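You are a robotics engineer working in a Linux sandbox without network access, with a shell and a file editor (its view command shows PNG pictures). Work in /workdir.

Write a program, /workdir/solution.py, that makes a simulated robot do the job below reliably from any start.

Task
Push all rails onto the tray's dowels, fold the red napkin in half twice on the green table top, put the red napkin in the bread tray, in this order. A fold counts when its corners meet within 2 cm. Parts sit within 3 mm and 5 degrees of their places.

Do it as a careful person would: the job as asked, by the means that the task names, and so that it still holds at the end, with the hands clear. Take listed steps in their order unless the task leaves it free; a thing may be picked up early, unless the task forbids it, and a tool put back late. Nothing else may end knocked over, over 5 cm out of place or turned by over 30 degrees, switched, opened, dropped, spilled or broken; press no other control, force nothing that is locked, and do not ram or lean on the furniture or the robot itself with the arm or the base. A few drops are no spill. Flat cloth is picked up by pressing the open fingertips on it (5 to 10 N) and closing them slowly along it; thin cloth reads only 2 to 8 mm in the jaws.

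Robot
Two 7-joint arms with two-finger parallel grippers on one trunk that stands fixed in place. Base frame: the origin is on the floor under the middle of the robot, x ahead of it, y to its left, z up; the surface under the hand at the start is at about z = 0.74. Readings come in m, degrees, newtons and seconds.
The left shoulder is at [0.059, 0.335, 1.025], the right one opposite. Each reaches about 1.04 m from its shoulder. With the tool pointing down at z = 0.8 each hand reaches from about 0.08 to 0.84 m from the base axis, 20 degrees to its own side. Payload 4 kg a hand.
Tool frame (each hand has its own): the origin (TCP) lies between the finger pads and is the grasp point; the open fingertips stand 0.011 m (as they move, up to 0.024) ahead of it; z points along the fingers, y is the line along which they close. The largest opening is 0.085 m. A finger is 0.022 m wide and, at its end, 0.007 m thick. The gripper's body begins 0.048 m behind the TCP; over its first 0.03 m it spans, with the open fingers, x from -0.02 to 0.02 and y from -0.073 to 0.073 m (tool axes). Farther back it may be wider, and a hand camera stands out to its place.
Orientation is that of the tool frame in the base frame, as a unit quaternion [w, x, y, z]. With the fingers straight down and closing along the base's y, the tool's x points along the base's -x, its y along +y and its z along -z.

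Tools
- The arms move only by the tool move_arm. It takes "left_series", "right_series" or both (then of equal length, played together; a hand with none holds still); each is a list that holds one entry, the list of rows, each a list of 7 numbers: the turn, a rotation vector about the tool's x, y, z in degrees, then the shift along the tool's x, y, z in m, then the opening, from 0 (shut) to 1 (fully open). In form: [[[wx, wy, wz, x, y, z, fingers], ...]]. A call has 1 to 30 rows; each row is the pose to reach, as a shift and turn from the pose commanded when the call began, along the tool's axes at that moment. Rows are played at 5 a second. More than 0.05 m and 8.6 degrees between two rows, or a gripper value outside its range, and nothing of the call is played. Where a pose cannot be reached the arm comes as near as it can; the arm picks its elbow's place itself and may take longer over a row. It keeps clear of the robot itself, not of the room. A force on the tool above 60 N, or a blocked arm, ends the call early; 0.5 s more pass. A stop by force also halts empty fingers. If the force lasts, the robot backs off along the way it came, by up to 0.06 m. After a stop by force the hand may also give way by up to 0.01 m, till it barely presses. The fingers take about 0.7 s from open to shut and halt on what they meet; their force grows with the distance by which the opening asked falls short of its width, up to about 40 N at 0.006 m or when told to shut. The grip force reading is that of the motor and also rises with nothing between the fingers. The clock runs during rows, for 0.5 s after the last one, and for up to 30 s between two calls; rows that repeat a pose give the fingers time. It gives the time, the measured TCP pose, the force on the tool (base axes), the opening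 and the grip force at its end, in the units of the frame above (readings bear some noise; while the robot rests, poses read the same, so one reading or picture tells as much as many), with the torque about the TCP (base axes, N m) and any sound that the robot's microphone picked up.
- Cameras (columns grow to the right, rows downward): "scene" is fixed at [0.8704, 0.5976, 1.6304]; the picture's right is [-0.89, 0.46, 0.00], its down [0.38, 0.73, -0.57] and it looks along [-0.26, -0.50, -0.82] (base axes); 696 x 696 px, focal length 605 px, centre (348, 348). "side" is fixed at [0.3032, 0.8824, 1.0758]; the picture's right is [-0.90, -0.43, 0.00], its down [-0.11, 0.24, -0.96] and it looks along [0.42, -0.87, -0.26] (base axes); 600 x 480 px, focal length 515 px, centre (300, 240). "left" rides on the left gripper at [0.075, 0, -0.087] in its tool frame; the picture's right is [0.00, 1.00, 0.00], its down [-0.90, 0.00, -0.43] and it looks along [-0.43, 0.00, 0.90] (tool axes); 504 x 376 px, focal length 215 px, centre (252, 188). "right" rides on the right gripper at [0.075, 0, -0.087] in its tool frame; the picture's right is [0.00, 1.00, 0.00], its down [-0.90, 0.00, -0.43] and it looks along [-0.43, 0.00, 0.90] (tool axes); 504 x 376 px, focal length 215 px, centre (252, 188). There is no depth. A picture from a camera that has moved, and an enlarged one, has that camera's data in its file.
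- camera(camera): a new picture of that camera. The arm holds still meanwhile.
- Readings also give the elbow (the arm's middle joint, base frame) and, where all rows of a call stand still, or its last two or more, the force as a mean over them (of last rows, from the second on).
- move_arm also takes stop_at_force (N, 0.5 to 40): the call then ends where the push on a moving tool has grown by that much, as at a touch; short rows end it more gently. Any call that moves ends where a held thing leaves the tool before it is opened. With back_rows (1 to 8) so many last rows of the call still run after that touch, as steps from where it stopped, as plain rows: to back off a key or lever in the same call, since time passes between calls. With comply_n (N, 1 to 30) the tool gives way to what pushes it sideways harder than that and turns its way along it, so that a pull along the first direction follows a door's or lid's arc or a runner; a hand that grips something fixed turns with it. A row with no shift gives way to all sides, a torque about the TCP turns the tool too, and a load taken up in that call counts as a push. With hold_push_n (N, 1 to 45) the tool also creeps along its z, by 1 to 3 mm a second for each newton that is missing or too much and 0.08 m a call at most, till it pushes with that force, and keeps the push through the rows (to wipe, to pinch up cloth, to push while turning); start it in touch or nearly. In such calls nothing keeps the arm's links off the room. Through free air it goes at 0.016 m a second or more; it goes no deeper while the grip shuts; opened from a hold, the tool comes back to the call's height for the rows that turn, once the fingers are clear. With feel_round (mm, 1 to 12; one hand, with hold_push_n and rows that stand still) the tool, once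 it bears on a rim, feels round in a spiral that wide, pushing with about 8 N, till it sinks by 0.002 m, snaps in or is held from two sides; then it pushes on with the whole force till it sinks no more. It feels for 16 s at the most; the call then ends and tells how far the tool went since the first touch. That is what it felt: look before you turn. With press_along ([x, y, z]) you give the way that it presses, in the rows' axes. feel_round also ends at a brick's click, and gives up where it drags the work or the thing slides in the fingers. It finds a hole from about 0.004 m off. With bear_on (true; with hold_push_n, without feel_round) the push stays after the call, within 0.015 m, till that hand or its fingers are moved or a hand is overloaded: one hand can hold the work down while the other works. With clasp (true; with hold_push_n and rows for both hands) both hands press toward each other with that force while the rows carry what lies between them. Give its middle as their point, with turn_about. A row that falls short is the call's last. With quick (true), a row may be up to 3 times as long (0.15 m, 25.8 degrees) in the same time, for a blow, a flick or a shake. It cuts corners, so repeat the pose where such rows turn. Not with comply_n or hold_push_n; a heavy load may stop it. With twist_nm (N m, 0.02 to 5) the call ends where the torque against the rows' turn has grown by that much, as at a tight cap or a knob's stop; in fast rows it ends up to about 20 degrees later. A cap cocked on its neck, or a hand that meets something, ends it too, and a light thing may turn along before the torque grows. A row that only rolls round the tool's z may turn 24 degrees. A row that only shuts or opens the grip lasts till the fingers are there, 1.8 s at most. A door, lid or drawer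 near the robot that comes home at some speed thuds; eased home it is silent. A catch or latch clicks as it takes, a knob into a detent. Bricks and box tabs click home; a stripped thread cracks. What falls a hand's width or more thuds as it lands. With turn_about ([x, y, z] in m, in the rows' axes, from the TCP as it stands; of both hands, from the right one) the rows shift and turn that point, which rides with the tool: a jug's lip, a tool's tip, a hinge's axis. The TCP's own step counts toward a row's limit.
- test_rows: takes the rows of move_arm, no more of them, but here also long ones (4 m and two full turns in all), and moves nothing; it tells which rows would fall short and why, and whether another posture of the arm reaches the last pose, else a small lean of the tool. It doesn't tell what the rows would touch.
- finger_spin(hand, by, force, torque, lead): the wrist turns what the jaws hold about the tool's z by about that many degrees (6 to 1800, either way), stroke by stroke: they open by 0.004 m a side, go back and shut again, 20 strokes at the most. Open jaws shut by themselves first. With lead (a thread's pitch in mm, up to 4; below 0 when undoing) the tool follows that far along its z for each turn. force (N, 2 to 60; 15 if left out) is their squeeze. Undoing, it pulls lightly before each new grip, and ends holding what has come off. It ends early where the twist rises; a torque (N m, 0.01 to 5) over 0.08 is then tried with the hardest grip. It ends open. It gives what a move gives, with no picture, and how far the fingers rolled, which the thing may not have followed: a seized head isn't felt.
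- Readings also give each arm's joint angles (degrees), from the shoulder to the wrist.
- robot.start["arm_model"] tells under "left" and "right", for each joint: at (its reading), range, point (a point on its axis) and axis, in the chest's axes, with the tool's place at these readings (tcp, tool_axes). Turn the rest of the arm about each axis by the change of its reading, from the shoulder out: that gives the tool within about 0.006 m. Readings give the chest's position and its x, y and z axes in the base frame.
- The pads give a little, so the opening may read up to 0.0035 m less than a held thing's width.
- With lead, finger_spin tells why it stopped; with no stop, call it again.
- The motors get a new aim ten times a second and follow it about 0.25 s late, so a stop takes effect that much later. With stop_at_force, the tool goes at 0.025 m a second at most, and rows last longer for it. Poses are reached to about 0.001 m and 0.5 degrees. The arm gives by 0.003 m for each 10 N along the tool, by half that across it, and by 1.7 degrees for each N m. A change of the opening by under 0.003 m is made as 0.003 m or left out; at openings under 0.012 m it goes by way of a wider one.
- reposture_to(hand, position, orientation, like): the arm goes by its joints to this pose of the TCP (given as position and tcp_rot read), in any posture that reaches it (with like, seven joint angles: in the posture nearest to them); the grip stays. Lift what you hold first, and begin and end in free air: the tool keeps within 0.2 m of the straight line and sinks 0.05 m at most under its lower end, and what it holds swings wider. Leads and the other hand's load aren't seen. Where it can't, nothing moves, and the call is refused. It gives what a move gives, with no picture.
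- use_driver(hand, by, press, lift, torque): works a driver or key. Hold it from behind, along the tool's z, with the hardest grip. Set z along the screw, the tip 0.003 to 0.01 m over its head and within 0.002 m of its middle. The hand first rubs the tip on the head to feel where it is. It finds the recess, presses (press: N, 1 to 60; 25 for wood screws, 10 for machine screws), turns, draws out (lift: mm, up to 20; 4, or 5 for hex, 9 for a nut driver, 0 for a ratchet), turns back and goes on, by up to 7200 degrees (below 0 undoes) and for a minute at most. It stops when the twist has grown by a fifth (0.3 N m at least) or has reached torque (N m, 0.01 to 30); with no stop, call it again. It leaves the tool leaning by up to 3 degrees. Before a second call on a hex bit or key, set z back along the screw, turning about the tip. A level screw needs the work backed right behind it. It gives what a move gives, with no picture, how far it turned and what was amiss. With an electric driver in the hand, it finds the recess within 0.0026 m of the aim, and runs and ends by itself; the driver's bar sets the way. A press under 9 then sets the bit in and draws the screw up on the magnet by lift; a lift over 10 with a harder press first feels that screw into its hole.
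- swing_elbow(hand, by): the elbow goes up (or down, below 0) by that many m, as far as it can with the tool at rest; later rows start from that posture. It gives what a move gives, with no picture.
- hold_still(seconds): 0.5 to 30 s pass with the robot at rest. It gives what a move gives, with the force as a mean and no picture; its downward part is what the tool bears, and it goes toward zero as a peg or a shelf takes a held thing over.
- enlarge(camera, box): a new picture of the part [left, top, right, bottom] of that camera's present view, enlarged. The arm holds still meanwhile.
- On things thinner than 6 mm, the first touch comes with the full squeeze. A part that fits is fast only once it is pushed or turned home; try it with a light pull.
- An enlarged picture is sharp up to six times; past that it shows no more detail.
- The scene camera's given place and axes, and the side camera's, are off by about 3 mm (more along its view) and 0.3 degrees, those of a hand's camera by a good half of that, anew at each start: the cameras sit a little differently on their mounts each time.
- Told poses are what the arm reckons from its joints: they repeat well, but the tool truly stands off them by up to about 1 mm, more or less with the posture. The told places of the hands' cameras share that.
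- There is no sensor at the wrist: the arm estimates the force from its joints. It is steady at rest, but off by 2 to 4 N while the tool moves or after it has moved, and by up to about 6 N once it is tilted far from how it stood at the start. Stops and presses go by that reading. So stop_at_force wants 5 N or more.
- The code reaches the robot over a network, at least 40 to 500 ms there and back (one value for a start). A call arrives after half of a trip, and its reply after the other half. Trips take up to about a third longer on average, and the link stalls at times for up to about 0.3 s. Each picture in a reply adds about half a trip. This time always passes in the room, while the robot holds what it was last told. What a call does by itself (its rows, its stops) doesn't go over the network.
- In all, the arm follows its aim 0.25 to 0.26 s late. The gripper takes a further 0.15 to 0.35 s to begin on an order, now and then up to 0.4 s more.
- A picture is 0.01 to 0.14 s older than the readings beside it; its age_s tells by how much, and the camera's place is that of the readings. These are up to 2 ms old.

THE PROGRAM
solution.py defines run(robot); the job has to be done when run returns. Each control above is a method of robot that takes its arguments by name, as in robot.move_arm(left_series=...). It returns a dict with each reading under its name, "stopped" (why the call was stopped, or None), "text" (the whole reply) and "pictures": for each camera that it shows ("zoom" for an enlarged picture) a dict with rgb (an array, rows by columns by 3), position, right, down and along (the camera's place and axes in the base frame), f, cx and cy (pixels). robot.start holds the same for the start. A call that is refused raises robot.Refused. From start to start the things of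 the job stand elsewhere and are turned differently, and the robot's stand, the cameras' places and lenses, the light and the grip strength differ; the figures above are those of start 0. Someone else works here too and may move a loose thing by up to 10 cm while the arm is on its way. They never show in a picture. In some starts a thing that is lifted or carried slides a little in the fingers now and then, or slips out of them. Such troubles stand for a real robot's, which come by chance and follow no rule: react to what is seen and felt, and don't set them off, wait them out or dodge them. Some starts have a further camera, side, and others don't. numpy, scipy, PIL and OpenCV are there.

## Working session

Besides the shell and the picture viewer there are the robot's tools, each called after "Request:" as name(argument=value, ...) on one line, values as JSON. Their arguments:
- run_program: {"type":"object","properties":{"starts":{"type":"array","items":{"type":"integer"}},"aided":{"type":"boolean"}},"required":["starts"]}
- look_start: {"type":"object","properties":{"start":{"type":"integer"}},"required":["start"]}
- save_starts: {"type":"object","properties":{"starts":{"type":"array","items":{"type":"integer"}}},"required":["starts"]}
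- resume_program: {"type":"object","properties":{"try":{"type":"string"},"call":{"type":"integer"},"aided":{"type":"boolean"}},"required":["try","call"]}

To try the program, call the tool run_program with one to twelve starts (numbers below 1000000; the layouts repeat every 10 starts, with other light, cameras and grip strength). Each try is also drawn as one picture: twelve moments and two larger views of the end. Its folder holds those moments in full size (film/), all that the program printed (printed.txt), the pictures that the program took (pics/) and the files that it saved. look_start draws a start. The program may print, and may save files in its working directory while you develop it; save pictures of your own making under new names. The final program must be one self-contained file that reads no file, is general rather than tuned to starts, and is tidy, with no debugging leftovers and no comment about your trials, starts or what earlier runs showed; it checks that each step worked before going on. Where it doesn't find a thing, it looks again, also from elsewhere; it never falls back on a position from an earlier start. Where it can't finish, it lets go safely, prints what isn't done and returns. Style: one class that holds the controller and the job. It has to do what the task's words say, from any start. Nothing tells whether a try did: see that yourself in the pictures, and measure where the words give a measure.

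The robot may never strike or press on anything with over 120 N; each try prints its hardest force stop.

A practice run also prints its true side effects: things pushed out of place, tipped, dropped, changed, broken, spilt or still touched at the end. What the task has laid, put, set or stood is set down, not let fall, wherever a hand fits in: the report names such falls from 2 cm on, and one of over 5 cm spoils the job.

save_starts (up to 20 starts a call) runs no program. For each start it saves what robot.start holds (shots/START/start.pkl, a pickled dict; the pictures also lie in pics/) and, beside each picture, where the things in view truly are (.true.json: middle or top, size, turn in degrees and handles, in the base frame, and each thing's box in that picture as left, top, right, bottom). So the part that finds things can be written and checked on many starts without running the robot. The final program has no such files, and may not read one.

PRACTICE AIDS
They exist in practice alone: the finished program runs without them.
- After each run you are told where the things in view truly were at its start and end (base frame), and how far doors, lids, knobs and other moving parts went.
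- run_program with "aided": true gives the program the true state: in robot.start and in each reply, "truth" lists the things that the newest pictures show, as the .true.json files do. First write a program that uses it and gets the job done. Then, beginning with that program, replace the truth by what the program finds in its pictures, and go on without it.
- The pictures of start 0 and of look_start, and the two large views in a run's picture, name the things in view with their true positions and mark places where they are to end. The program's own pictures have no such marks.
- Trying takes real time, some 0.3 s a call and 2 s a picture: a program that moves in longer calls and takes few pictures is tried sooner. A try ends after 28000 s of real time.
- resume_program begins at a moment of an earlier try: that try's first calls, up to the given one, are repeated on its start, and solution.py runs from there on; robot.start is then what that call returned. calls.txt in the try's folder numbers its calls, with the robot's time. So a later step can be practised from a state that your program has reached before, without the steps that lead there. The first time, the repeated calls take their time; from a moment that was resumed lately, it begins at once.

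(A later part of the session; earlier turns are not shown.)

```bash
cd /workdir; sed -n 418,510p src/e_cloth.py; cat src/c_vision.py
```

```text
        """Draw the folded napkin by its crease: round to the tray, over its side and into it.

        Its loose end trails all the way; hung from one hand, its layers would part and pleat.
        """
        self.scoop(hem, width, {"right": 0.0}, -11)
        pivot = shifted(hem, 0.105)
        for angle, radius in ((0, 0.1), (35, 0.11), (70, 0.12), (105, 0.135)):
            self.crease = angle
            self.carry(Pose(pivot.p, turn(UP, angle) @ pivot.R), [(-radius, 0.07, 40)], step=0.015)
        view = self.look("scene")
        if self.tray_misfit(view) > 0.002:
            self.find_tray([view, self.look("left")])
        middle, R = self.compartment()
        frame, self.crease = Pose(middle, turn(UP, 90) @ R), heading_of(R[:, 1])
        self.carry(frame, [(0.15, 0.09, 35), (0.04, 0.08, 30), (-0.03, 0.055, 22), (-0.068, 0.02, 18)],
                   step=0.015, settle=1)
        self.release(frame, [(-0.068, 0.02, 18, 0.25)] * 3 + [(-0.093, 0.08, 18)], step=0.015)

    def let_go_of_napkin(self):
        """Lay down cloth that is still held, and open and raise the hands."""
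        self.aim = {hand: self.pose(hand) for hand in HANDS}
        self.hold = {hand: grip for hand, grip in self.hold.items() if self.gap(hand) >= EMPTY}
        height = min((self.aim[hand].p[2] - self.table_z for hand in self.hold), default=0.0)
        if self.folds == 2 and height > 0.04:
            self.shift("right", (0.04 - height) * UP, step=0.005, stop_at_force=6)
        elif height > 0.08:
            for hand in set(HANDS) - set(self.hold):
                self.travel({hand: self.lookout(hand)})
            self.lay_out()
        self.hold = {}
        paths = {hand: [Way(p + 0.003 * UP, opening=max(self.opening[hand], 0.4)),
                        Way(p + 0.003 * UP - R[:, 2] * [0.056, 0.056, 0.016])]
                 for hand, (p, R) in self.aim.items() if p[2] < self.table_z + 0.08}
        if paths:
            self.play(paths, step=0.015, rows=3)

    def work_hem(self, view, ends, attempt):
        """Bring a hem over the table's edge, or, once it is there, fold or carry the napkin by it.

        Corners that stand out over the edge droop and look short; there the outline counts.
        """
        outline = hem_between(*ends)
        heading = heading_of(outline.R[:, 0])
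        ends = np.array([[*self.fit_corner(view, end, heading - 45 * side, 0.012).p[:2], self.table_z]
                         for end, side in zip(ends, (1, -1))])
        hem, width = hem_between(*ends), np.linalg.norm(ends[0] - ends[1])
        inside = (ends - self.bench.p) @ self.bench.R[:, 0]
        if inside.max() < 0.002 or self.folds == 1:
            hem = shifted(outline, 0.0015, outline.R[:, 1] @ (hem.p - outline.p))
        (x, y, _), R = compose(inverse(self.bench), hem)
        askew, overhang = abs(heading_of(R[:, 0])), OVERHANG[self.folds] - 0.003 * (attempt % 2)
        if (inside.max() < 0.002 and abs(x + overhang - 0.001) < 0.005 and abs(y) < 0.02
                and width / 2 * np.radians(askew) < 0.008):
            (self.fold if self.folds < 2 else self.put_in_tray)(hem, width)
        elif inside.min() > 0 and askew < 15:
            self.drag(hem, -overhang)
        else:
            self.drag(hem, 0.035)
            if inside.max() < 0.002:
                raise Setback("the hem did not stand out evenly")

    def fold_and_place_napkin(self):
        """Look at the napkin and do what its state calls for, until it lies folded in the tray."""
        failures, upset = 0, False
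        for _ in range(45):
            try:
                if upset:
                    self.let_go_of_napkin()
                    self.travel({hand: self.lookout(hand) for hand in HANDS})
                    upset = False
                if self.bench is None:
                    self.view_tray()
                    self.measure_bench()
                view = self.view_napkin()
                if self.folds == 2 and self.lies_in_tray(view):
                    return
                if (self.cover & footprint(self.tray, *TRAY_SIZE[:2])).any():
                    self.folds, self.draped = None, True
                elif self.folds is None or self.next_hem(self.folds) is None:
                    self.folds = 0 if self.lies_open(view) else None
                if self.folds is not None:
                    self.work_hem(view, self.next_hem(self.folds), failures)
                elif self.draped or not self.drape(view):
                    self.spread(view, failures)
                    failures = 0
            except Setback as setback:
                print("Once more:", setback)
                failures, upset = failures + 1, True
        raise Setback("the napkin does not lie folded in the tray")

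    # ------------------------------------------------------------------ vision

    def look(self, camera, box=None):
        """A new picture, or an enlarged part of one, with its materials told apart."""
        if box is None:
            picture = self.robot.camera(camera=camera)["pictures"][camera]
        else:
            picture = self.robot.enlarge(camera=camera, box=box)["pictures"]["zoom"]
        view = self.classify(camera, picture)
        view["gripper"] = np.zeros(view["light"].shape, bool)
        if camera in HANDS:
            axes = ("right", "down", "along")
            told = Pose(view["position"], np.stack([view[axis] for axis in axes], 1))
            there = self.pose(camera)
            eye = compose(there, self.mount.setdefault(camera, compose(inverse(there), told)))
            view.update(zip(axes, eye.R.T), position=eye.p)
            finger = self.gap(camera) / 2 + 0.009
            for middle, size in (((0, finger, -0.02), (0.026, 0.022, 0.065)),
                                 ((0, finger + 0.025, -0.053), (0.04, 0.065, 0.045)),
                                 ((0, 0.0, -0.067), (0.044, 0.08, 0.04))):
                for mirror in ([1, 1, 1], [1, -1, 1]):
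                    part = compose(there, Pose(np.multiply(middle, mirror), np.eye(3)))
                    view["gripper"] |= silhouette(view, part, size)
        return view

    def calibrate(self, hand):
        """Correct the place of a hand's camera by where it sees the wide open fingers' pads.

        Their dark inner faces are set off by a light strip along the camera's side.
        """
        view, there = self.look(hand, [118, 150, 386, 350]), self.pose(hand)
        (x, y, z), spread = np.eye(3) * 0.001, np.linspace(-1, 1, 8)[:, None]
        face, side = 43 * y, (14 * spread - 9.5) * z
        edges = [(face + 11.5 * x + side, 0.5 * y, -0.5 * x), (face - 11.5 * x + side, -x, x),
                 (face + 11.5 * x + (3 + 2 * spread) * y - 27 * z, 0.5 * z, -0.5 * z),
                 (face + 11.5 * z + 6 * spread * x, z, -z)]
        pairs = [np.vstack([(edge[0] + edge[i]) * [1, mirror, 1]
                            for edge in edges for mirror in (1, -1)]) for i in (1, 2)]
        shift = np.zeros(3)
        for step in (0.001, 0.0002):
            shifts = shift + step * (np.indices((17, 17, 17)).reshape(3, -1).T - 8)
            light, dark = (sample(view["light"], project(view, there.p + (points + shifts[:, None])
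                                                         @ there.R.T)) for points in pairs)
            scores = np.tanh((light - dark) / 0.4).mean(1)
            shift = shifts[np.argmax(scores)]
        if scores.max() > 0.5:
            self.mount[hand].p[:] -= shift
            self.calibrated.add(hand)

    def classify(self, camera, picture):
        """Masks of table, rails, tray and napkin, by their colours relative to the table's."""
        view = dict(picture, camera=camera, rgb=np.asarray(picture["rgb"], np.float32))
        for key in ("position", "right", "down", "along"):
            view[key] = np.asarray(picture[key], float)
        logs = np.log(cv2.GaussianBlur(view["rgb"], (0, 0), 1.0) + 4)
        colour = np.dstack([logs[..., 0] - logs[..., 1], logs[..., 1] - logs[..., 2], logs.mean(2)])
        greenish = (colour[..., 0] < -0.02) & (colour[..., 1] - colour[..., 0] > 0.22)
        greenish = morph(greenish & (colour[..., 2] > np.log(25)), cv2.MORPH_OPEN, 3)
        if greenish.mean() > 0.04:
            self.table_colour[camera] = np.median(colour[greenish], axis=0)
        red, yellow, light = np.moveaxis(
            colour - self.table_colour.get(camera, np.array([-0.17, 0.19, 4.3])), 2, 0)
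        view["light"] = light
        view["green"] = (red < 0.12) & (yellow - red > -0.17) & (light > -1.3)
        view["redness"] = red - 1.2 * yellow
        scale = view["f"] / max(view["position"][2] - self.table_z, 0.1)
        view["napkin"] = morph(morph(view["redness"] > 0.78, cv2.MORPH_OPEN, 1),
                               cv2.MORPH_CLOSE, np.clip(0.005 * scale, 2, 14))
        wood = (red > 0.25) & ~view["napkin"]
        view["tray"] = wood & (yellow - 0.9 * red + 0.1 * light > -0.25) & (yellow > 0.05)
        view["rail"] = wood & ~view["tray"] & (yellow > -0.2) & (red - 0.5 * light > 0.42)
        view["backdrop"] = view["green"] | view["tray"]
        view["coloured"] = view["backdrop"] | view["napkin"]
        return view

    def mapped(self, views, name, height):
        """For each cell of the map, how many views show that material at that height."""
        points = self.grid + (self.table_z + height) * UP
        return sum((sample(view[name], project(view, points)) > 0.5).astype(np.int32)
                   for view in views)

    def map_table(self, views):
        """Widen the known table top by what these views show of it."""
        green = morph(self.mapped(views, "green", 0.0) > 0, cv2.MORPH_OPEN, 8)
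        known = largest(morph(green | self.table, cv2.MORPH_CLOSE, 15)) & (green | self.table)
        if known.any():
            hull = cv2.convexHull(cv2.findNonZero(known.astype(np.uint8)))
            self.table = cv2.fillConvexPoly(np.zeros(MAP_SHAPE, np.uint8), hull, 1) > 0

    def inside_table(self, points):
        """How far points lie inside the table's edge."""
        depth = cv2.distanceTransform(self.table.astype(np.uint8), cv2.DIST_L2, 5) * CELL
        return sample(depth, cells(points).reshape(1, -1, 2)).reshape(np.shape(points)[:-1])

    def find_rectangles(self, evidence, sizes, least, limit, headings=range(-90, 90, 2)):
        """Rectangles (name, pose) that cover the positive cells of a map and end where they do."""
        found = []
        rows, columns = np.nonzero(evidence > 0)
        if len(rows) < 50:
            return found
        centre = np.array([columns.max() + columns.min(), rows.max() + rows.min()]) / 2
        half = int(np.hypot(np.ptp(rows), np.ptp(columns)) / 2) + 20
        offsets = np.arange(-half, half + 1)
        candidates = []
        for heading in headings:
            along, across = level(heading)[1::-1], level(heading + 90)[1::-1]
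            matrix = np.c_[along, across, centre - half * (along + across)]
            turned = cv2.warpAffine(evidence.astype(np.float32), matrix, (len(offsets),) * 2,
                                    flags=cv2.INTER_LINEAR | cv2.WARP_INVERSE_MAP)
            for name, (length, width) in sizes.items():
                n, m = int(length / CELL) // 2, max(int(width / CELL) // 2 - 1, 1)
                ends, sides = cv2.blur(turned, (9, 2 * m + 1)), cv2.blur(turned, (2 * n - 1, 3))
                score = (cv2.blur(turned, (2 * n - 1, 2 * m + 1))
                         - 0.25 * np.maximum(np.roll(ends, n + 6, 1), np.roll(ends, -n - 6, 1))
                         - 0.05 * (np.roll(sides, m + 5, 0) + np.roll(sides, -m - 5, 0)))
                peaks = (score > least) & (score >= cv2.dilate(score, np.ones((9, 31))))
                for row, column in zip(*np.nonzero(peaks)):
                    place = MAP_ORIGIN + CELL * (matrix @ [column, row, 1])[::-1]
                    candidates.append((score[row, column], name,
                                       Pose(np.r_[place, self.table_z], turn(UP, heading))))
        taken = np.zeros(MAP_SHAPE, bool)
        for _, name, pose in sorted(candidates, key=lambda c: -c[0])[:400]:
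            area = footprint(pose, *sizes[name])
            if len(found) < limit and taken[area].mean() < 0.25:
                found.append((name, pose))
                taken |= footprint(pose, sizes[name][0], sizes[name][1] + 0.008)
        return found

    @staticmethod
    def outline(view, pose, box):
        """Points (body frame) on a box's outline in a view, their edges' directions and sides."""
        eye, half = pose.R.T @ (view["position"] - pose.p) - box.middle, box.size / 2
        points, directions, sides = [], [], []
        for axis, a, b in ((0, 1, 2), (1, 0, 2), (2, 0, 1)):
            places = np.linspace(-1, 1, max(int(box.size[axis] / 0.004), 7))
            for i, j in ((-1, -1), (-1, 1), (1, -1), (1, 1)):
                if (i * eye[a] > half[a]) != (j * eye[b] > half[b]):
                    edge = np.zeros((len(places), 3))
                    edge[:, axis] = places * max(half[axis] - 0.003, half[axis] / 2)
                    edge[:, a], edge[:, b] = i * half[a], j * half[b]
                    points.append(edge + box.middle)
                    directions.append(np.tile(np.eye(3)[axis], (len(places), 1)))
                    sides.append(np.full(len(places), min(2 * axis + (i > 0), 4)))
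        return np.vstack(points), np.vstack(directions), np.concatenate(sides)

    def edge_offsets(self, view, pose, box, radius):
        """Where a view shows a box's outline: points, pixel normals, offsets, edge numbers."""
        points, directions, numbers = self.outline(view, pose, box)
        world = pose.p + points @ pose.R.T
        uv = project(view, world)
        tangent = project(view, world + 0.001 * directions @ pose.R.T) - uv
        tangent /= np.maximum(np.linalg.norm(tangent, axis=1, keepdims=True), 1e-9)
        normal = tangent[:, ::-1] * [1, -1]
        middle = project(view, pose.p + pose.R @ box.middle)
        normal *= np.sign(np.sum(normal * (uv - middle), 1, keepdims=True))
        scale = view["f"] / max(np.median((world - view["position"]) @ view["along"]), 0.05)
        reach = int(max(radius * scale, 2) * 2) + 9
        steps = np.arange(-reach, reach + 1) / 2
        lines = uv[:, None] + normal[:, None] * steps[:, None]

        def profile(image):
            return sum(sample(image, lines + tangent[:, None] * k) for k in (-1, 0, 1)) / 3

        index = np.arange(9, len(steps) - 9)
        inner, outer = (cv2.blur(profile(view[name]), (5, 1)) for name in (box.inside, box.outside))
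        score = inner[:, index - 5] + outer[:, index + 5]
        score += 0.2 * (inner[:, index - 2] + outer[:, index + 2])
        best = np.argmax(score - 0.1 * np.abs(steps[index]) / steps[-1], axis=1)
        each = np.arange(len(uv))
        rgb = profile(view["rgb"])[each[:, None], index[best][:, None] + np.arange(-8, 9)]
        first, last = rgb[:, 1:4].mean(1), rgb[:, -4:-1].mean(1)
        contrast = np.maximum(np.sum((first - last) ** 2, 1), 1.0)
        share = np.einsum("nkc,nc->nk", rgb[:, 3:-3] - last[:, None], first - last)
        share = np.clip(share / contrast[:, None], 0, 1)
        offsets = steps[index[best]] - 2.75 + 0.5 * share.sum(1)
        good = score[each, best] > 1.75
        return points[good], normal[good], offsets[good], numbers[good]

    def fit_body(self, views, pose, boxes, freedom, radius, marks=()):
        """Fit a body of boxes to its outline. `freedom`: how far it may shift (m) and turn (degrees).

        `marks` are (view, point in the body's frame, pixel place). Gives the pose and, for the
        sides -y, +y, -x and +x, how much edge the best view confirms, in the first box's edges.
        """
        freedom = np.asarray(freedom, float) + 1e-7
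        moved, support = np.zeros(6), np.zeros(4)
        nudges = np.eye(6) * np.r_[[1e-4] * 3, [1e-2] * 3]

        def stepped(change):
            return compose(pose, Pose(change[:3], turn(change[3:], 1)))

        for search in (radius, radius / 2, min(radius / 3, 0.003), 0.0015):
            parts = [(view, *map(np.concatenate, zip(*(self.edge_offsets(view, pose, box, search)
                                                       for box in boxes)))) for view in views]
            for view, point, uv in marks:
                miss = uv - project(view, pose.p + pose.R @ point)
                parts.append((view, np.tile(point, (16, 1)), np.tile(np.eye(2), (8, 1)),
                              np.tile(miss, 8), np.full(16, 4)))
            slopes, offsets = [], np.concatenate([part[3] for part in parts])
            if len(offsets) < 8:
                return pose, np.zeros(4)
            for view, points, normals, _, _ in parts:
                before = project(view, pose.p + points @ pose.R.T)
                slopes.append(np.stack([
                    np.sum((project(view, q.p + points @ q.R.T) - before) * normals, 1)
                    for q in map(stepped, nudges)], 1) / nudges.sum(0))
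            slopes, change = np.vstack(slopes), np.zeros(6)
            for spread in (20.0, 5.0, 2.0, 1.0, 0.6, 0.6):
                weights = 1 / (1 + ((offsets - slopes @ change) / spread) ** 2) ** 2
                weighted = slopes.T * weights
                change = np.linalg.solve(weighted @ slopes + np.diag(freedom ** -2),
                                         weighted @ offsets - moved / freedom ** 2)
            fits = np.abs(offsets - slopes @ change) < 1.2
            pose, moved, support = stepped(change), moved + change, np.zeros(4)
            totals = np.maximum(boxes[0].size[[0, 0, 1, 1]] // 0.004, 7)
            for part, kept in zip(parts, np.split(fits, np.cumsum([len(p[3]) for p in parts]))):
                support = np.maximum(support, np.bincount(part[4][kept], minlength=5)[:4] / totals)
        return pose, support

    def find_hole(self, view, pose, place, search):
        """The pixel place of a rail's hole near `place` along its top, or None."""
        pitch = 0.00025
        along, across = np.meshgrid(place + np.arange(-search - 0.008, search + 0.008, pitch),
                                    np.arange(-0.0065, 0.0066, pitch), indexing="ij")
        points = pose.p + np.stack([along, across, np.full_like(along, 0.015)], -1) @ pose.R.T
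        uv = project(view, points)
        seen = sample(np.ones(view["light"].shape), uv) > 0.99
        if seen.mean() < 0.3:
            return None
        grey = sample(view["rgb"][..., 0], uv)
        usual = np.percentile(grey[seen], 60)
        dark = np.clip((0.85 - grey / usual) / 0.3, 0, 1) * seen
        score = (cv2.filter2D(dark, -1, disc(15) / disc(15).sum())
                 - cv2.blur(dark, (41, 81)))[:, dark.shape[1] // 2]
        score[:28] = score[-28:] = 0
        row = int(np.argmax(score))
        weights = dark * (np.hypot(along - along[row, 0], across) < 0.0062)
        if score[row] < 0.35 or not seen[row - 22:row + 23].all():
            return None
        return project(view, np.tensordot(weights, points, 2) / weights.sum())
```

```bash
cd /workdir; cat src/b_motion.py; sed -n 1,230p src/d_rails.py
```

```text
    # ------------------------------------------------------------------ motion

    def pose(self, hand):
        w, x, y, z = self.now[hand + "_tcp_rot"]
        return Pose(np.array(self.now[hand + "_position"], float),
                    Rotation.from_quat([x, y, z, w]).as_matrix())

    def gap(self, hand):
        return self.now[hand + "_finger_gap"]

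    @staticmethod
    def spare_reach(hand, p, R):
        """How much farther from the shoulder the wrist could be at this pose."""
        return REACH - np.linalg.norm(p - WRIST * R[:, 2] - SHOULDER[hand], axis=-1)

    def command(self, control, **arguments):
        """Call one of the robot's controls and keep its readings."""
        try:
            self.now = getattr(self.robot, control)(**arguments)
        except self.robot.Refused as refusal:
            raise Setback(str(refusal)) from None

    def plan(self, paths, step, rows):
        """Poses and openings, row by row, along each hand's ways. The wrist never winds up."""
        state, plans = {}, {hand: [] for hand in paths}
        for hand in paths:
            swing, heading = swing_and_heading(self.aim[hand].R)
            bend, roll = self.now[hand + "_joint angles"][5:]
            wrist = -SIDE[hand] * roll if bend > 0 else 0.0
            state[hand] = np.r_[self.aim[hand].p, swing, wrist + wrap(heading - wrist),
                                self.opening[hand]]
        for leg in range(max(map(len, paths.values()))):
            goals, count = {}, rows
            for hand, ways in paths.items():
                way = ways[leg] if leg < len(ways) else Way()
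                goal = goals[hand] = state[hand].copy()
                if way.p is not None:
                    goal[:3] = way.p
                if way.R is not None:
                    goal[3:6], goal[6] = swing_and_heading(way.R)
                if way.opening is not None:
                    goal[7] = way.opening
                change = goal - state[hand]
                angle = np.linalg.norm(change[3:6]) + abs(change[6])
                count = max(count, int(np.ceil(np.linalg.norm(change[:3]) / step - 1e-6)),
                            int(np.ceil(angle / 8.4 - 1e-6)))
            for hand in paths:
                for s in np.linspace(state[hand], goals[hand], count + 1)[1:]:
                    plans[hand].append((Pose(s[:3], turn(s[3:6], 1) @ tool(s[6])), s[7]))
            state = goals
        return plans

    def play(self, paths, step=0.045, rows=1, settle=0, **options):
        """Move hands through their ways together. True if `stop_at_force` met something."""
        plans = {hand: plan + plan[-1:] * settle
                 for hand, plan in self.plan(paths, step, rows).items()}
        while any(plans.values()):
            series = {hand: [[*map(float, rotvec(self.aim[hand].R.T @ pose.R)),
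                              *map(float, self.aim[hand].R.T @ (pose.p - self.aim[hand].p)),
                              float(np.clip(opening, 0, 1))] for pose, opening in plan[:30]]
                      for hand, plan in plans.items()}
            count = min(next((i for i, row in enumerate(part) if np.linalg.norm(row[:3]) > 170),
                             len(part)) for part in series.values())
            self.command("move_arm", **options,
                         **{hand + "_series": [part[:count]] for hand, part in series.items()})
            stopped, short = self.now["stopped"], "out of reach" in self.now["text"]
            for hand, plan in plans.items():
                self.aim[hand], self.opening[hand] = plan[count - 1]
                if stopped or short or "hold_push_n" in options:
                    self.aim[hand] = self.pose(hand)
                del plan[:count]
            if stopped and "stop_at_force" in options and "as much as was asked" in stopped:
                return True
            if stopped and ("feel_round" not in options or SLIPPED in stopped):
                raise Setback(stopped)
            if short:
                break
        return False

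    def move(self, hand, p=None, R=None, opening=None, **options):
        return self.play({hand: [Way(p, R, opening)]}, **options)

    def shift(self, hand, by, **options):
        return self.move(hand, self.aim[hand].p + by, **options)

    def reposture(self, hand, goal):
        """Take an empty, raised hand to a pose by the arm's joints, into an easy posture."""
        x, y, z, w = map(float, Rotation.from_matrix(goal.R).as_quat())
        self.command("reposture_to", hand=hand, position=[*map(float, goal.p)],
                     orientation=[w, x, y, z], like=EASY_POSTURE)
        self.aim[hand] = self.pose(hand)

    def ease_arm(self, hand):
        """Turn a flipped wrist back, or raise an elbow that has drifted aside, if there is a way."""
        p, R = self.pose(hand)
        aside = unit(np.cross(UP, p - WRIST * R[:, 2] - SHOULDER[hand]))
        with suppress(Setback):
            if self.now[hand + "_joint angles"][5] < 0:
                self.reposture(hand, self.aim[hand])
            elif abs(aside @ (self.now[hand + "_elbow"] - SHOULDER[hand])) > 0.1:
                self.command("swing_elbow", hand=hand, by=0.4)

    def travel(self, paths, **options):
        """Move through free air and make sure that the hands arrive; idle arms are eased.

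        An empty, raised hand that is held up twice goes on by a change of the arm's posture.
        """
        for attempt in range(3):
            self.play(paths, **options)
            for hand in HANDS:
                if self.opening[hand] > 0.95 and self.aim[hand].p[2] > self.table_z + 0.2:
                    self.ease_arm(hand)
            short = {}
            for hand, ways in paths.items():
                goal = Pose(*(next((way[i] for way in ways[::-1] if way[i] is not None),
                                   self.aim[hand][i]) for i in (0, 1)))
                there = self.pose(hand)
                if (np.linalg.norm(there.p - goal.p) > 0.004
                        or np.linalg.norm(rotvec(there.R.T @ goal.R)) > 1.5):
                    self.aim[hand], short[hand] = there, [Way(*goal)]
                    if (attempt == 1 and self.opening[hand] > 0.1
                            and min(there.p[2], goal.p[2]) > self.table_z + 0.09):
                        self.reposture(hand, goal)
            if not short:
                return
            paths = short
        raise Setback("the %s hand does not get to its place" % " and ".join(paths))

    def trim(self, hand, goal, tolerance=0.0004):
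        """Bring the measured pose onto the goal, in free air."""
        for _ in range(3):
            there, aim = self.pose(hand), self.aim[hand]
            if (np.linalg.norm((goal.p - there.p) * [1, 1, 0.4]) < tolerance
                    and np.linalg.norm(rotvec(there.R.T @ goal.R)) < 0.25):
                return
            self.move(hand, aim.p + goal.p - there.p, goal.R @ there.R.T @ aim.R,
                      step=0.02, settle=1)

    def rise(self, hand, height):
        """The way straight up to a height above the table, if the hand is lower."""
        p = self.aim[hand].p
        return Way(np.r_[p[:2], max(p[2], self.table_z + height)])

    # ------------------------------------------------------------------ the tray

    def lookout(self, hand, y=None):
        """The ways to a place, by default at its own side, from where a hand looks down."""
        y = 0.36 * SIDE[hand] if y is None else y
        return [self.rise(hand, 0.13), Way(np.array([0.56, y, self.table_z + 0.28]), tool(0, 25), 1.0)]

    def survey(self, aside=0.0):
        """Pictures of the table from both hands and from the scene camera."""
        self.travel({"left": self.lookout("left", 0.36 + aside),
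                     "right": self.lookout("right", -0.12 + aside)}, settle=1)
        for hand in set(HANDS) - self.calibrated:
            self.calibrate(hand)
        views = [self.look(camera) for camera in (*HANDS, "scene")]
        self.map_table(views)
        return views

    @staticmethod
    def tray_boxes(slots):
        """The tray's base and the rails in these slots."""
        boxes = [Box(TRAY_SIZE, "tray", "green")]
        for kind, x, y in (SLOTS[slot] for slot in slots):
            size = RAIL_SIZE[kind][[1, 0, 2]] if kind == "short" else RAIL_SIZE[kind]
            boxes.append(Box(size, "rail", "backdrop", np.array([x, y, (TRAY_SIZE[2] + size[2]) / 2])))
        return boxes

    def find_tray(self, views):
        """Find the tray anywhere in these views."""
        tray, rail, green = (self.mapped(views, name, TRAY_TOP) > 0
                             for name in ("tray", "rail", "green"))
        wood = largest(morph(tray & self.table, cv2.MORPH_OPEN, 6))
        if self.seated:
            wood = (tray | rail) & self.table & morph(wood, cv2.MORPH_DILATE, 50)
        evidence = np.where(green, -1.0, wood)
        headings = (range(-90, 90, 2) if self.tray is None
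                    else heading_of(self.tray.R[:, 0]) + np.arange(-44, 45, 2))
        for _, pose in self.find_rectangles(evidence, {"tray": TRAY_SIZE[:2]}, 0.45, 1, headings):
            pose = Pose(pose.p + (TRAY_TOP - TRAY_SIZE[2] / 2) * UP, pose.R)
            pose, support = self.fit_body(views, pose, self.tray_boxes(SLOTS),
                                          [0.05, 0.05, 0, 0, 0, 10], 0.02)
            if min(support[:2].max(), support[2:].max()) > 0.15 or self.seated:
                self.tray = pose
                return
        raise Setback("the tray is not in view")

    def tray_misfit(self, view):
        """The area in which a view shows table within the tray's outline, or tray around it."""
        inner, outer, around = (footprint(self.tray, *TRAY_SIZE[:2] + 2 * margin)
                                for margin in (-0.01, 0.015, 0.08))
        green, wood = (self.mapped([view], name, TRAY_TOP) > 0 for name in ("green", "tray"))
        wrong = green & inner | wood & self.table & around & ~outer
        return morph(wrong, cv2.MORPH_OPEN, 3).sum() * CELL ** 2

    def track_tray(self, views, radius=0.012):
        """Refine the tray's pose from close views; True if two of its edges confirm it."""
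        boxes = self.tray_boxes(self.seated if self.carried else SLOTS)
        pose, support = self.fit_body(views, self.tray, boxes, [0.01, 0.01, 0, 0, 0, 3], radius)
        confirmed = min(support[:2].max(), support[2:].max()) > 0.1 and support.sum() > 0.45
        if confirmed:
            self.tray = pose
        return confirmed

    def view_tray(self):
        """A picture from above the tray, which is looked for again if it is not there."""
        for _ in range(3):
            above = np.r_[self.tray.p[:2] - [0.125, 0], self.table_z + 0.26]
            self.travel({"right": [self.rise("right", 0.12),
                                   Way(above, tool(0, 25), None if self.carried else 1.0)]}, settle=1)
            view = self.look("right")
            if self.track_tray([view], 0.02) and self.tray_misfit(view) < 0.002:
                return view
            self.find_tray([view, self.look("scene")])
        raise Setback("the tray cannot be made out")

    def measure_tray(self):
        """Find the tray; its known size checks the table's height, its dowels its far end."""
        for aside in (0.0, -0.2, 0.2, 0.0):
            try:
                self.tray = None
                self.find_tray(self.survey(aside))
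                view = self.view_tray()
                break
            except Setback as setback:
                print("Looking again:", setback)
        else:
            raise Setback("the tray was not found")
        self.map_table([view])
        self.travel({"right": [Way(np.r_[self.tray.p[:2] - [0.04, 0], self.table_z + 0.19])]}, settle=1)
        view = self.look("right")
        pose, support = self.fit_body([view], self.tray, self.tray_boxes(()),
                                      [0.02, 0.02, 0.02, 0, 0, 3], 0.015)
        if support[:2].min() > 0.3 and abs(pose.p[2] - self.tray.p[2]) > 0.004:
            self.tray, self.table_z = pose, pose.p[2] - TRAY_TOP + TRAY_SIZE[2] / 2
        self.track_tray([view], 0.005)
        grey = cv2.GaussianBlur(view["light"], (0, 0), 0.7)
        relief = np.sqrt(np.abs(cv2.blur((grey - cv2.medianBlur(grey, 5)) ** 2, (9, 9))))
        _, x, _ = SLOTS["divider"]
        dowels = np.array([[[end * x, side * RAIL_HOLE["short"], 0.02] for side in (-1, 1)]
                           for end in (1, -1)])
        ahead, behind = sample(relief, project(view, self.tray.p + dowels @ self.tray.R.T)).sum(1)
        if behind > 2 * ahead:
            self.tray = Pose(self.tray.p, turn(UP, 180) @ self.tray.R)

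    def slot_pose(self, slot, tray=None):
        """Where a slot's rail sits; its x is the heading from which the hand brings it."""
        tray = self.tray if tray is None else tray
        kind, x, y = SLOTS[slot]
        pose = compose(tray, Pose(np.array([x, y, TRAY_SIZE[2] / 2 + 0.015]),
                                  turn(UP, 90 if kind == "short" else 0)))
        if pose.R[:, 0] @ level(-90 if kind == "short" else 0) < 0:
            pose = Pose(pose.p, turn(UP, 180) @ pose.R)
        return pose

    def slot_in_reach(self, slot, tray=None):
        grasp = self.rail_grasp(SLOTS[slot][0], self.slot_pose(slot, tray))
        return self.spare_reach("right", grasp.p + 0.04 * UP, grasp.R)

    def handle(self):
        """The dowel (tray frame) by which the tray is slid: a near one, away from the napkin."""
        end = -np.sign(self.tray.R[0, 0])
        return np.array([end * SLOTS["far"][1], end * RAIL_HOLE["short"], 0.0])

    def slide_tray(self, by):
        """Lift the tray's near end by a dowel, clear of the table's edge, and slide it."""
        hand, R = "right", tool(heading_of(self.tray.R[:, 0] * np.sign(self.tray.R[0, 0])))
        height = self.table_z + TRAY_TOP + TIP + 0.003

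        def dowel():
            return np.r_[(self.tray.p + self.tray.R @ self.handle())[:2], height]

        self.travel({hand: [self.rise(hand, 0.11), Way(dowel() + 0.05 * UP, R, 0.36)]})
        self.track_tray([self.look(hand)], 0.006)
        if self.move(hand, dowel(), step=0.015, stop_at_force=10):
            self.shift(hand, 0.05 * UP)
            raise Setback("the fingers met something beside the dowel")
        self.move(hand, opening=0.0)
        there = self.aim[hand].p
        try:
            if not 0.004 < self.gap(hand) < 0.011:
                raise Setback("the dowel was missed")
            self.play({hand: [Way(there + 0.006 * UP), Way(there + by + 0.006 * UP),
                              Way(there + by)]}, step=0.016, rows=2)
        finally:
            self.tray = Pose(self.tray.p + (self.aim[hand].p - there) * [1, 1, 0], self.tray.R)
            self.move(hand, opening=0.36)
            self.shift(hand, 0.06 * UP)

    def draw_tray_near(self, slot):
        """Slide the tray toward the robot until a slot is in reach."""
        for _ in range(4):
            if self.slot_in_reach(slot) > 0:
                return
            if self.tray_home is None:
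                self.tray_home = self.tray
            way = unit(self.tray.R @ (self.handle() * [1.85, 1, 0]))
            for distance in np.arange(0.01, 0.3, 0.004):
                tray = Pose(self.tray.p + distance * way, self.tray.R)
                if self.slot_in_reach(slot, tray) > 0.013 or self.inside_table(tray.p) < 0.07:
                    break
            self.slide_tray(distance * way)
            self.view_tray()
        raise Setback("the tray's far dowels stay out of reach")

    def put_tray_back(self):
        for _ in range(4):
            if self.tray_home is None or np.linalg.norm(self.tray.p - self.tray_home.p) < 0.02:
                self.tray_home = None
                return
            self.slide_tray((self.tray_home.p - self.tray.p
                             + (self.tray_home.R - self.tray.R) @ self.handle()) * [1, 1, 0])
            self.view_tray()
        raise Setback("the tray does not go back to its place")

    # ------------------------------------------------------------------ the rails

    def on_tray(self, point):
        return (np.abs(self.tray.R.T @ (point - self.tray.p))[:2] < TRAY_SIZE[:2] / 2 + 0.02).all()

    def find_rails(self, views, near=None):
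        """The loose rails; with `near`, in a view from above that place, also those that lie flat."""
        base = TRAY_TOP if near is not None and self.on_tray(near) else 0.0
        for view in views:
            doubt = 0.005 * np.linalg.norm(view["position"] - self.tray.p)
            view["clear"] = morph(view["green"], cv2.MORPH_ERODE, 0.005 * view["f"])
            view["loose"] = view["rail"] & ~view["gripper"]
            for slot in self.seated:
                size = RAIL_SIZE[SLOTS[slot][0]] + 0.004 + 3 * doubt
                view["loose"] &= ~silhouette(view, self.slot_pose(slot), size)
        green, rail, tray, napkin = (self.mapped(views, name, base + 0.027) > 0
                                     for name in ("clear", "loose", "tray", "napkin"))
        rail &= morph(self.table | footprint(self.tray, *TRAY_SIZE[:2]), cv2.MORPH_DILATE, 4)
        sizes = {(kind, True): size[:2] for kind, size in RAIL_SIZE.items()}
        if near is not None:
            rail &= np.linalg.norm(self.grid[..., :2] - near[:2], axis=-1) < 0.25
            sizes.update({(kind, False): size[::2] for kind, size in RAIL_SIZE.items()})
        evidence = np.select([green, rail, tray | napkin], [-1.0, 1.0, -0.5], 0.0)
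        return [Rail(kind, Pose(pose.p + (base + (0.015 if standing else 0.008)) * UP, pose.R), standing)
                for (kind, standing), pose
                in self.find_rectangles(evidence, sizes, 0.55 if base else 0.8, 12)
                if self.inside_table(pose.p) > 0.02 or self.on_tray(pose.p)]

    @staticmethod
    def rail_grasp(kind, pose, ahead=None):
        """The hand's pose on a rail: leaning along it, with the hole ahead in the camera's view."""
        if ahead is None:
            ahead = 0.012 if kind == "long" else 0.0
        return Pose(pose.p + pose.R @ [ahead, 0, 0.016], pose.R @ tool(0, RAIL_LEAN))

    def facing(self, hand, rail):
        """The hand's spare reach at a rail, and the rail's pose, turned end for end if that helps."""
        options = []
        for half_turns in (0, 1):
            pose = Pose(rail.pose.p, turn(UP, 180 * half_turns) @ rail.pose.R)
            grasp = self.rail_grasp(rail.kind, pose)
            if abs(heading_of(pose.R[:, 0])) < 110:
                options.append((self.spare_reach(hand, grasp.p + 0.07 * UP, grasp.R), pose))
        return max(options, key=lambda option: option[0])

    def grip_rail(self, hand, grasp, pose, step):
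        """Go down to a grasp, or till the fingertips touch, and grip the rail that is at `pose`."""
        touched = self.move(hand, grasp.p, step=step, settle=1, stop_at_force=8)
        self.move(hand, self.pose(hand).p + 0.002 * UP if touched else None, opening=0.0)
        if not 0.012 < self.gap(hand) < 0.036:
            raise Setback("the jaws did not close on the rail")
        there = self.pose(hand)
        along = unit(np.cross(UP, there.R[:, 1]))
        middle = there.p + along * (along @ (pose.p - there.p))
        pose = Pose(np.r_[middle[:2], pose.p[2]], turn(UP, heading_of(along)))
        self.carried = hand, compose(inverse(there), pose), pose
```

```bash
cd /workdir; cat tools/show.py; cat tools/stats.py; cat tools/dev.sh; ls dev; cat dev/full.py; ls runs/085_start214 | head; ls runs/085_start214/pics | tail -20
```

```text
import sys; sys.path[:0]=['/workdir/tools','/tmp']
import viz, pickle, numpy as np, glob, os
from sol import *
class _R: pass
def job(start=0):
    r=_R(); r.start=pickle.load(open(f'/workdir/shots/{start}/start.pkl','rb')); return Job(r)
def masks(v):
    return np.dstack([v['napkin']*255+v['rail']*110+v['tray']*230,v['green']*140+v['tray']*200,v['rail']*255]).astype(np.uint8)
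def views(j,run,names):
    d=glob.glob(f'/workdir/runs/{run}*')[0]+'/pics/'
    out=[]
    for n in names:
        f=glob.glob(d+n+'*.png')[0]; cam=os.path.basename(f)[4:-4]
        out.append(j.classify('right' if cam=='zoom' else cam,viz.load(f)))
    return out
import sol, zlib, re
_src=open('/workdir/dev/trace.py').read(); exec(_src[_src.index('def _rich'):_src.index('_RESUME = None')], vars(sol))
def at(run,call):
    """Job with the state after `call` calls of a run (offline)."""
    j=job(0); vars(j).update(sol._rich(pickle.loads(zlib.decompress(pickle.load(open(f'/workdir/runs/{run}/state.pkl','rb'))[call])))); return j
_M=np.array([[0,1,0],[-.9023,0,-.431],[-.431,0,.9023]]).T
def pic(run,call):
    """file of the picture taken by call number `call` (1-based as in log.txt)"""
    d=f'/workdir/runs/{run}'; L=[l.split() for l in open(d+'/calls.txt') if l[0].isdigit()]
    fs=[f for f in sorted(glob.glob(d+'/pics/*.png')) if not os.path.basename(f).startswith('000')]
    k=[int(l[0]) for l in L if l[-1] in ('camera','enlarge')]
    return fs[k.index(call)-len(k)]
def see(run,call,cam=None):
    """(job, view) for the picture of that call, with the calibrated camera place"""
    j=at(run,call-1); f=pic(run,call); c=viz.load(f); cam=cam or os.path.basename(f)[4:-4].replace('zoom','right')
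    class R:
        def camera(s,camera): return {"pictures":{camera:c}}
    j.robot=R()
    if cam in HANDS:
        Rt=np.stack([c['right'],c['down'],c['along']],1)@_M.T; q=Rotation.from_matrix(Rt).as_quat()
        j.now=dict(j.now); j.now.update({cam+'_position':c['position']-Rt@[.075,0,-.087],cam+'_tcp_rot':[q[3],*q[:3]],cam+'_finger_gap':j.opening[cam]*JAW})
    return j,j.look(cam)
def draw(j,v,pose,boxes,z=2):
    im=cv2.resize(viz.gain(v['rgb']),None,fx=z,fy=z); P=lambda u: tuple(np.round(u*z+(z-1)/2).astype(int).tolist())
    for b in boxes:
        pts,nrm,off,_=j.edge_offsets(v,pose,b,0.003)
        for u in project(v,pose.p+j.outline(v,pose,b)[0]@pose.R.T): cv2.circle(im,P(u),1,(255,255,0),-1)
        for u in project(v,pose.p+pts@pose.R.T)+nrm*off[:,None]: cv2.circle(im,P(u),1,(255,0,255),-1)
    return im
"""tools/stats.py RUNS...: scoop gaps and corner offsets after folds and at the end"""
import sys,re,ast,glob,os,numpy as np
np.set_printoptions(precision=1,suppress=True,linewidth=200)
F2=[];END=[]
for d in sorted(sum([glob.glob(f'/workdir/runs/{r}*') for r in sys.argv[1:]],[])):
    L=open(d+'/log.txt').read().split('\n'); out=[]; 
    for i,l in enumerate(L):
        m=re.match(r'     gaps \[(.*?)\]',l)
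        if m and any('> scoop' in x for x in L[max(0,i-12):i]): out.append('g'+'/'.join('%.1f'%(float(x)*1000) for x in m[1].split(',') if float(x)<0.05))
        if l.startswith('  < view_napkin'):
            folds=int(L[i+1].split()[-1]); c=np.array(ast.literal_eval(re.search(r'(\[\[.*\]\])',L[i+2])[1]),float)
            D=np.linalg.norm(c[:,None]-c,axis=-1)
            if folds==0:
                out.append('F1:%s'%np.sort(D[np.triu_indices(4,1)])[:2].round().astype(int))
            else:
                o=np.argsort(c[:,2]+0); 
                out.append('F2:%d'%D.max()); f2=c
    ends=[l for l in L if 'napkin [[' in l]
    c=np.array(ast.literal_eval(re.search(r'(\[\[.*\]\])',ends[-1])[1]),float); D=np.linalg.norm(c[:,None]-c,axis=-1)
    # pairs of the first fold are the two pairs with the least distance
    best=min([((0,1),(2,3)),((0,2),(1,3)),((0,3),(1,2))],key=lambda q:abs(f2[q[0][0],2]-f2[q[0][1],2])+abs(f2[q[1][0],2]-f2[q[1][1],2]))
    lo,hi=sorted(best,key=lambda q:f2[list(q),2].mean())
    a=(f2[list(hi)].mean(0)-f2[list(lo)].mean(0))[:2]; b=(c[list(hi)].mean(0)-c[list(lo)].mean(0))[:2]
    if D.max()<30: F2.append(a); END.append(b)
    print(os.path.basename(d)[:12].ljust(12),' '.join(out),'end:%d'%D.max(),'top-low',a,b)
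print('F2',np.mean(F2,0),np.std(F2,0),'END',np.mean(END,0),np.std(END,0))
#!/bin/bash
# tools/dev.sh devfile [RUN CALL]: dev build, optionally with the Job's state at that call of that run
cd /workdir; cat dev/trace.py $1 > /tmp/d.py
if [ -n "$2" ]; then python3 -c "
import pickle,base64
s=pickle.load(open('runs/$2/state.pkl','rb'))
print('_RESUME = (%d, %r)' % ($3, base64.b64encode(s[$3])))" >> /tmp/d.py; fi
tools/build.sh /tmp/d.py
c0.py
c1.py
c2.py
c3.py
c4.py
c5.py
cloth.py
full.py
k0.py
k1.py
k2.py
k3.py
k4.py
k5.py
k6.py
k7.py
k8.py
p1.py
p2.py
p3.py
p4.py
splay.py
trace.py
x1.py
x2.py
x3.py
_carry = Job.carry
def _carry2(self, frame, places, **k):
    _carry(self, frame, places, **k)
    if self.folds is not None and places[-1][1] < 0.05: print("      carried", places[-1], "gaps", [self.gap(h) for h in HANDS])
Job.carry = _carry2
_left.update(spread=7, drag=14, fold=6, put_in_tray=3)
calls.txt
film
film.png
pics
printed.txt
solution.py
328_right.json
328_right.png
330_right.json
330_right.png
340_scene.json
340_scene.png
341_left.json
341_left.png
347_right.json
347_right.png
349_right.json
349_right.png
352_right.json
352_right.png
353_scene.json
353_scene.png
355_right.json
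355_right.png
356_zoom.json
356_zoom.png
```

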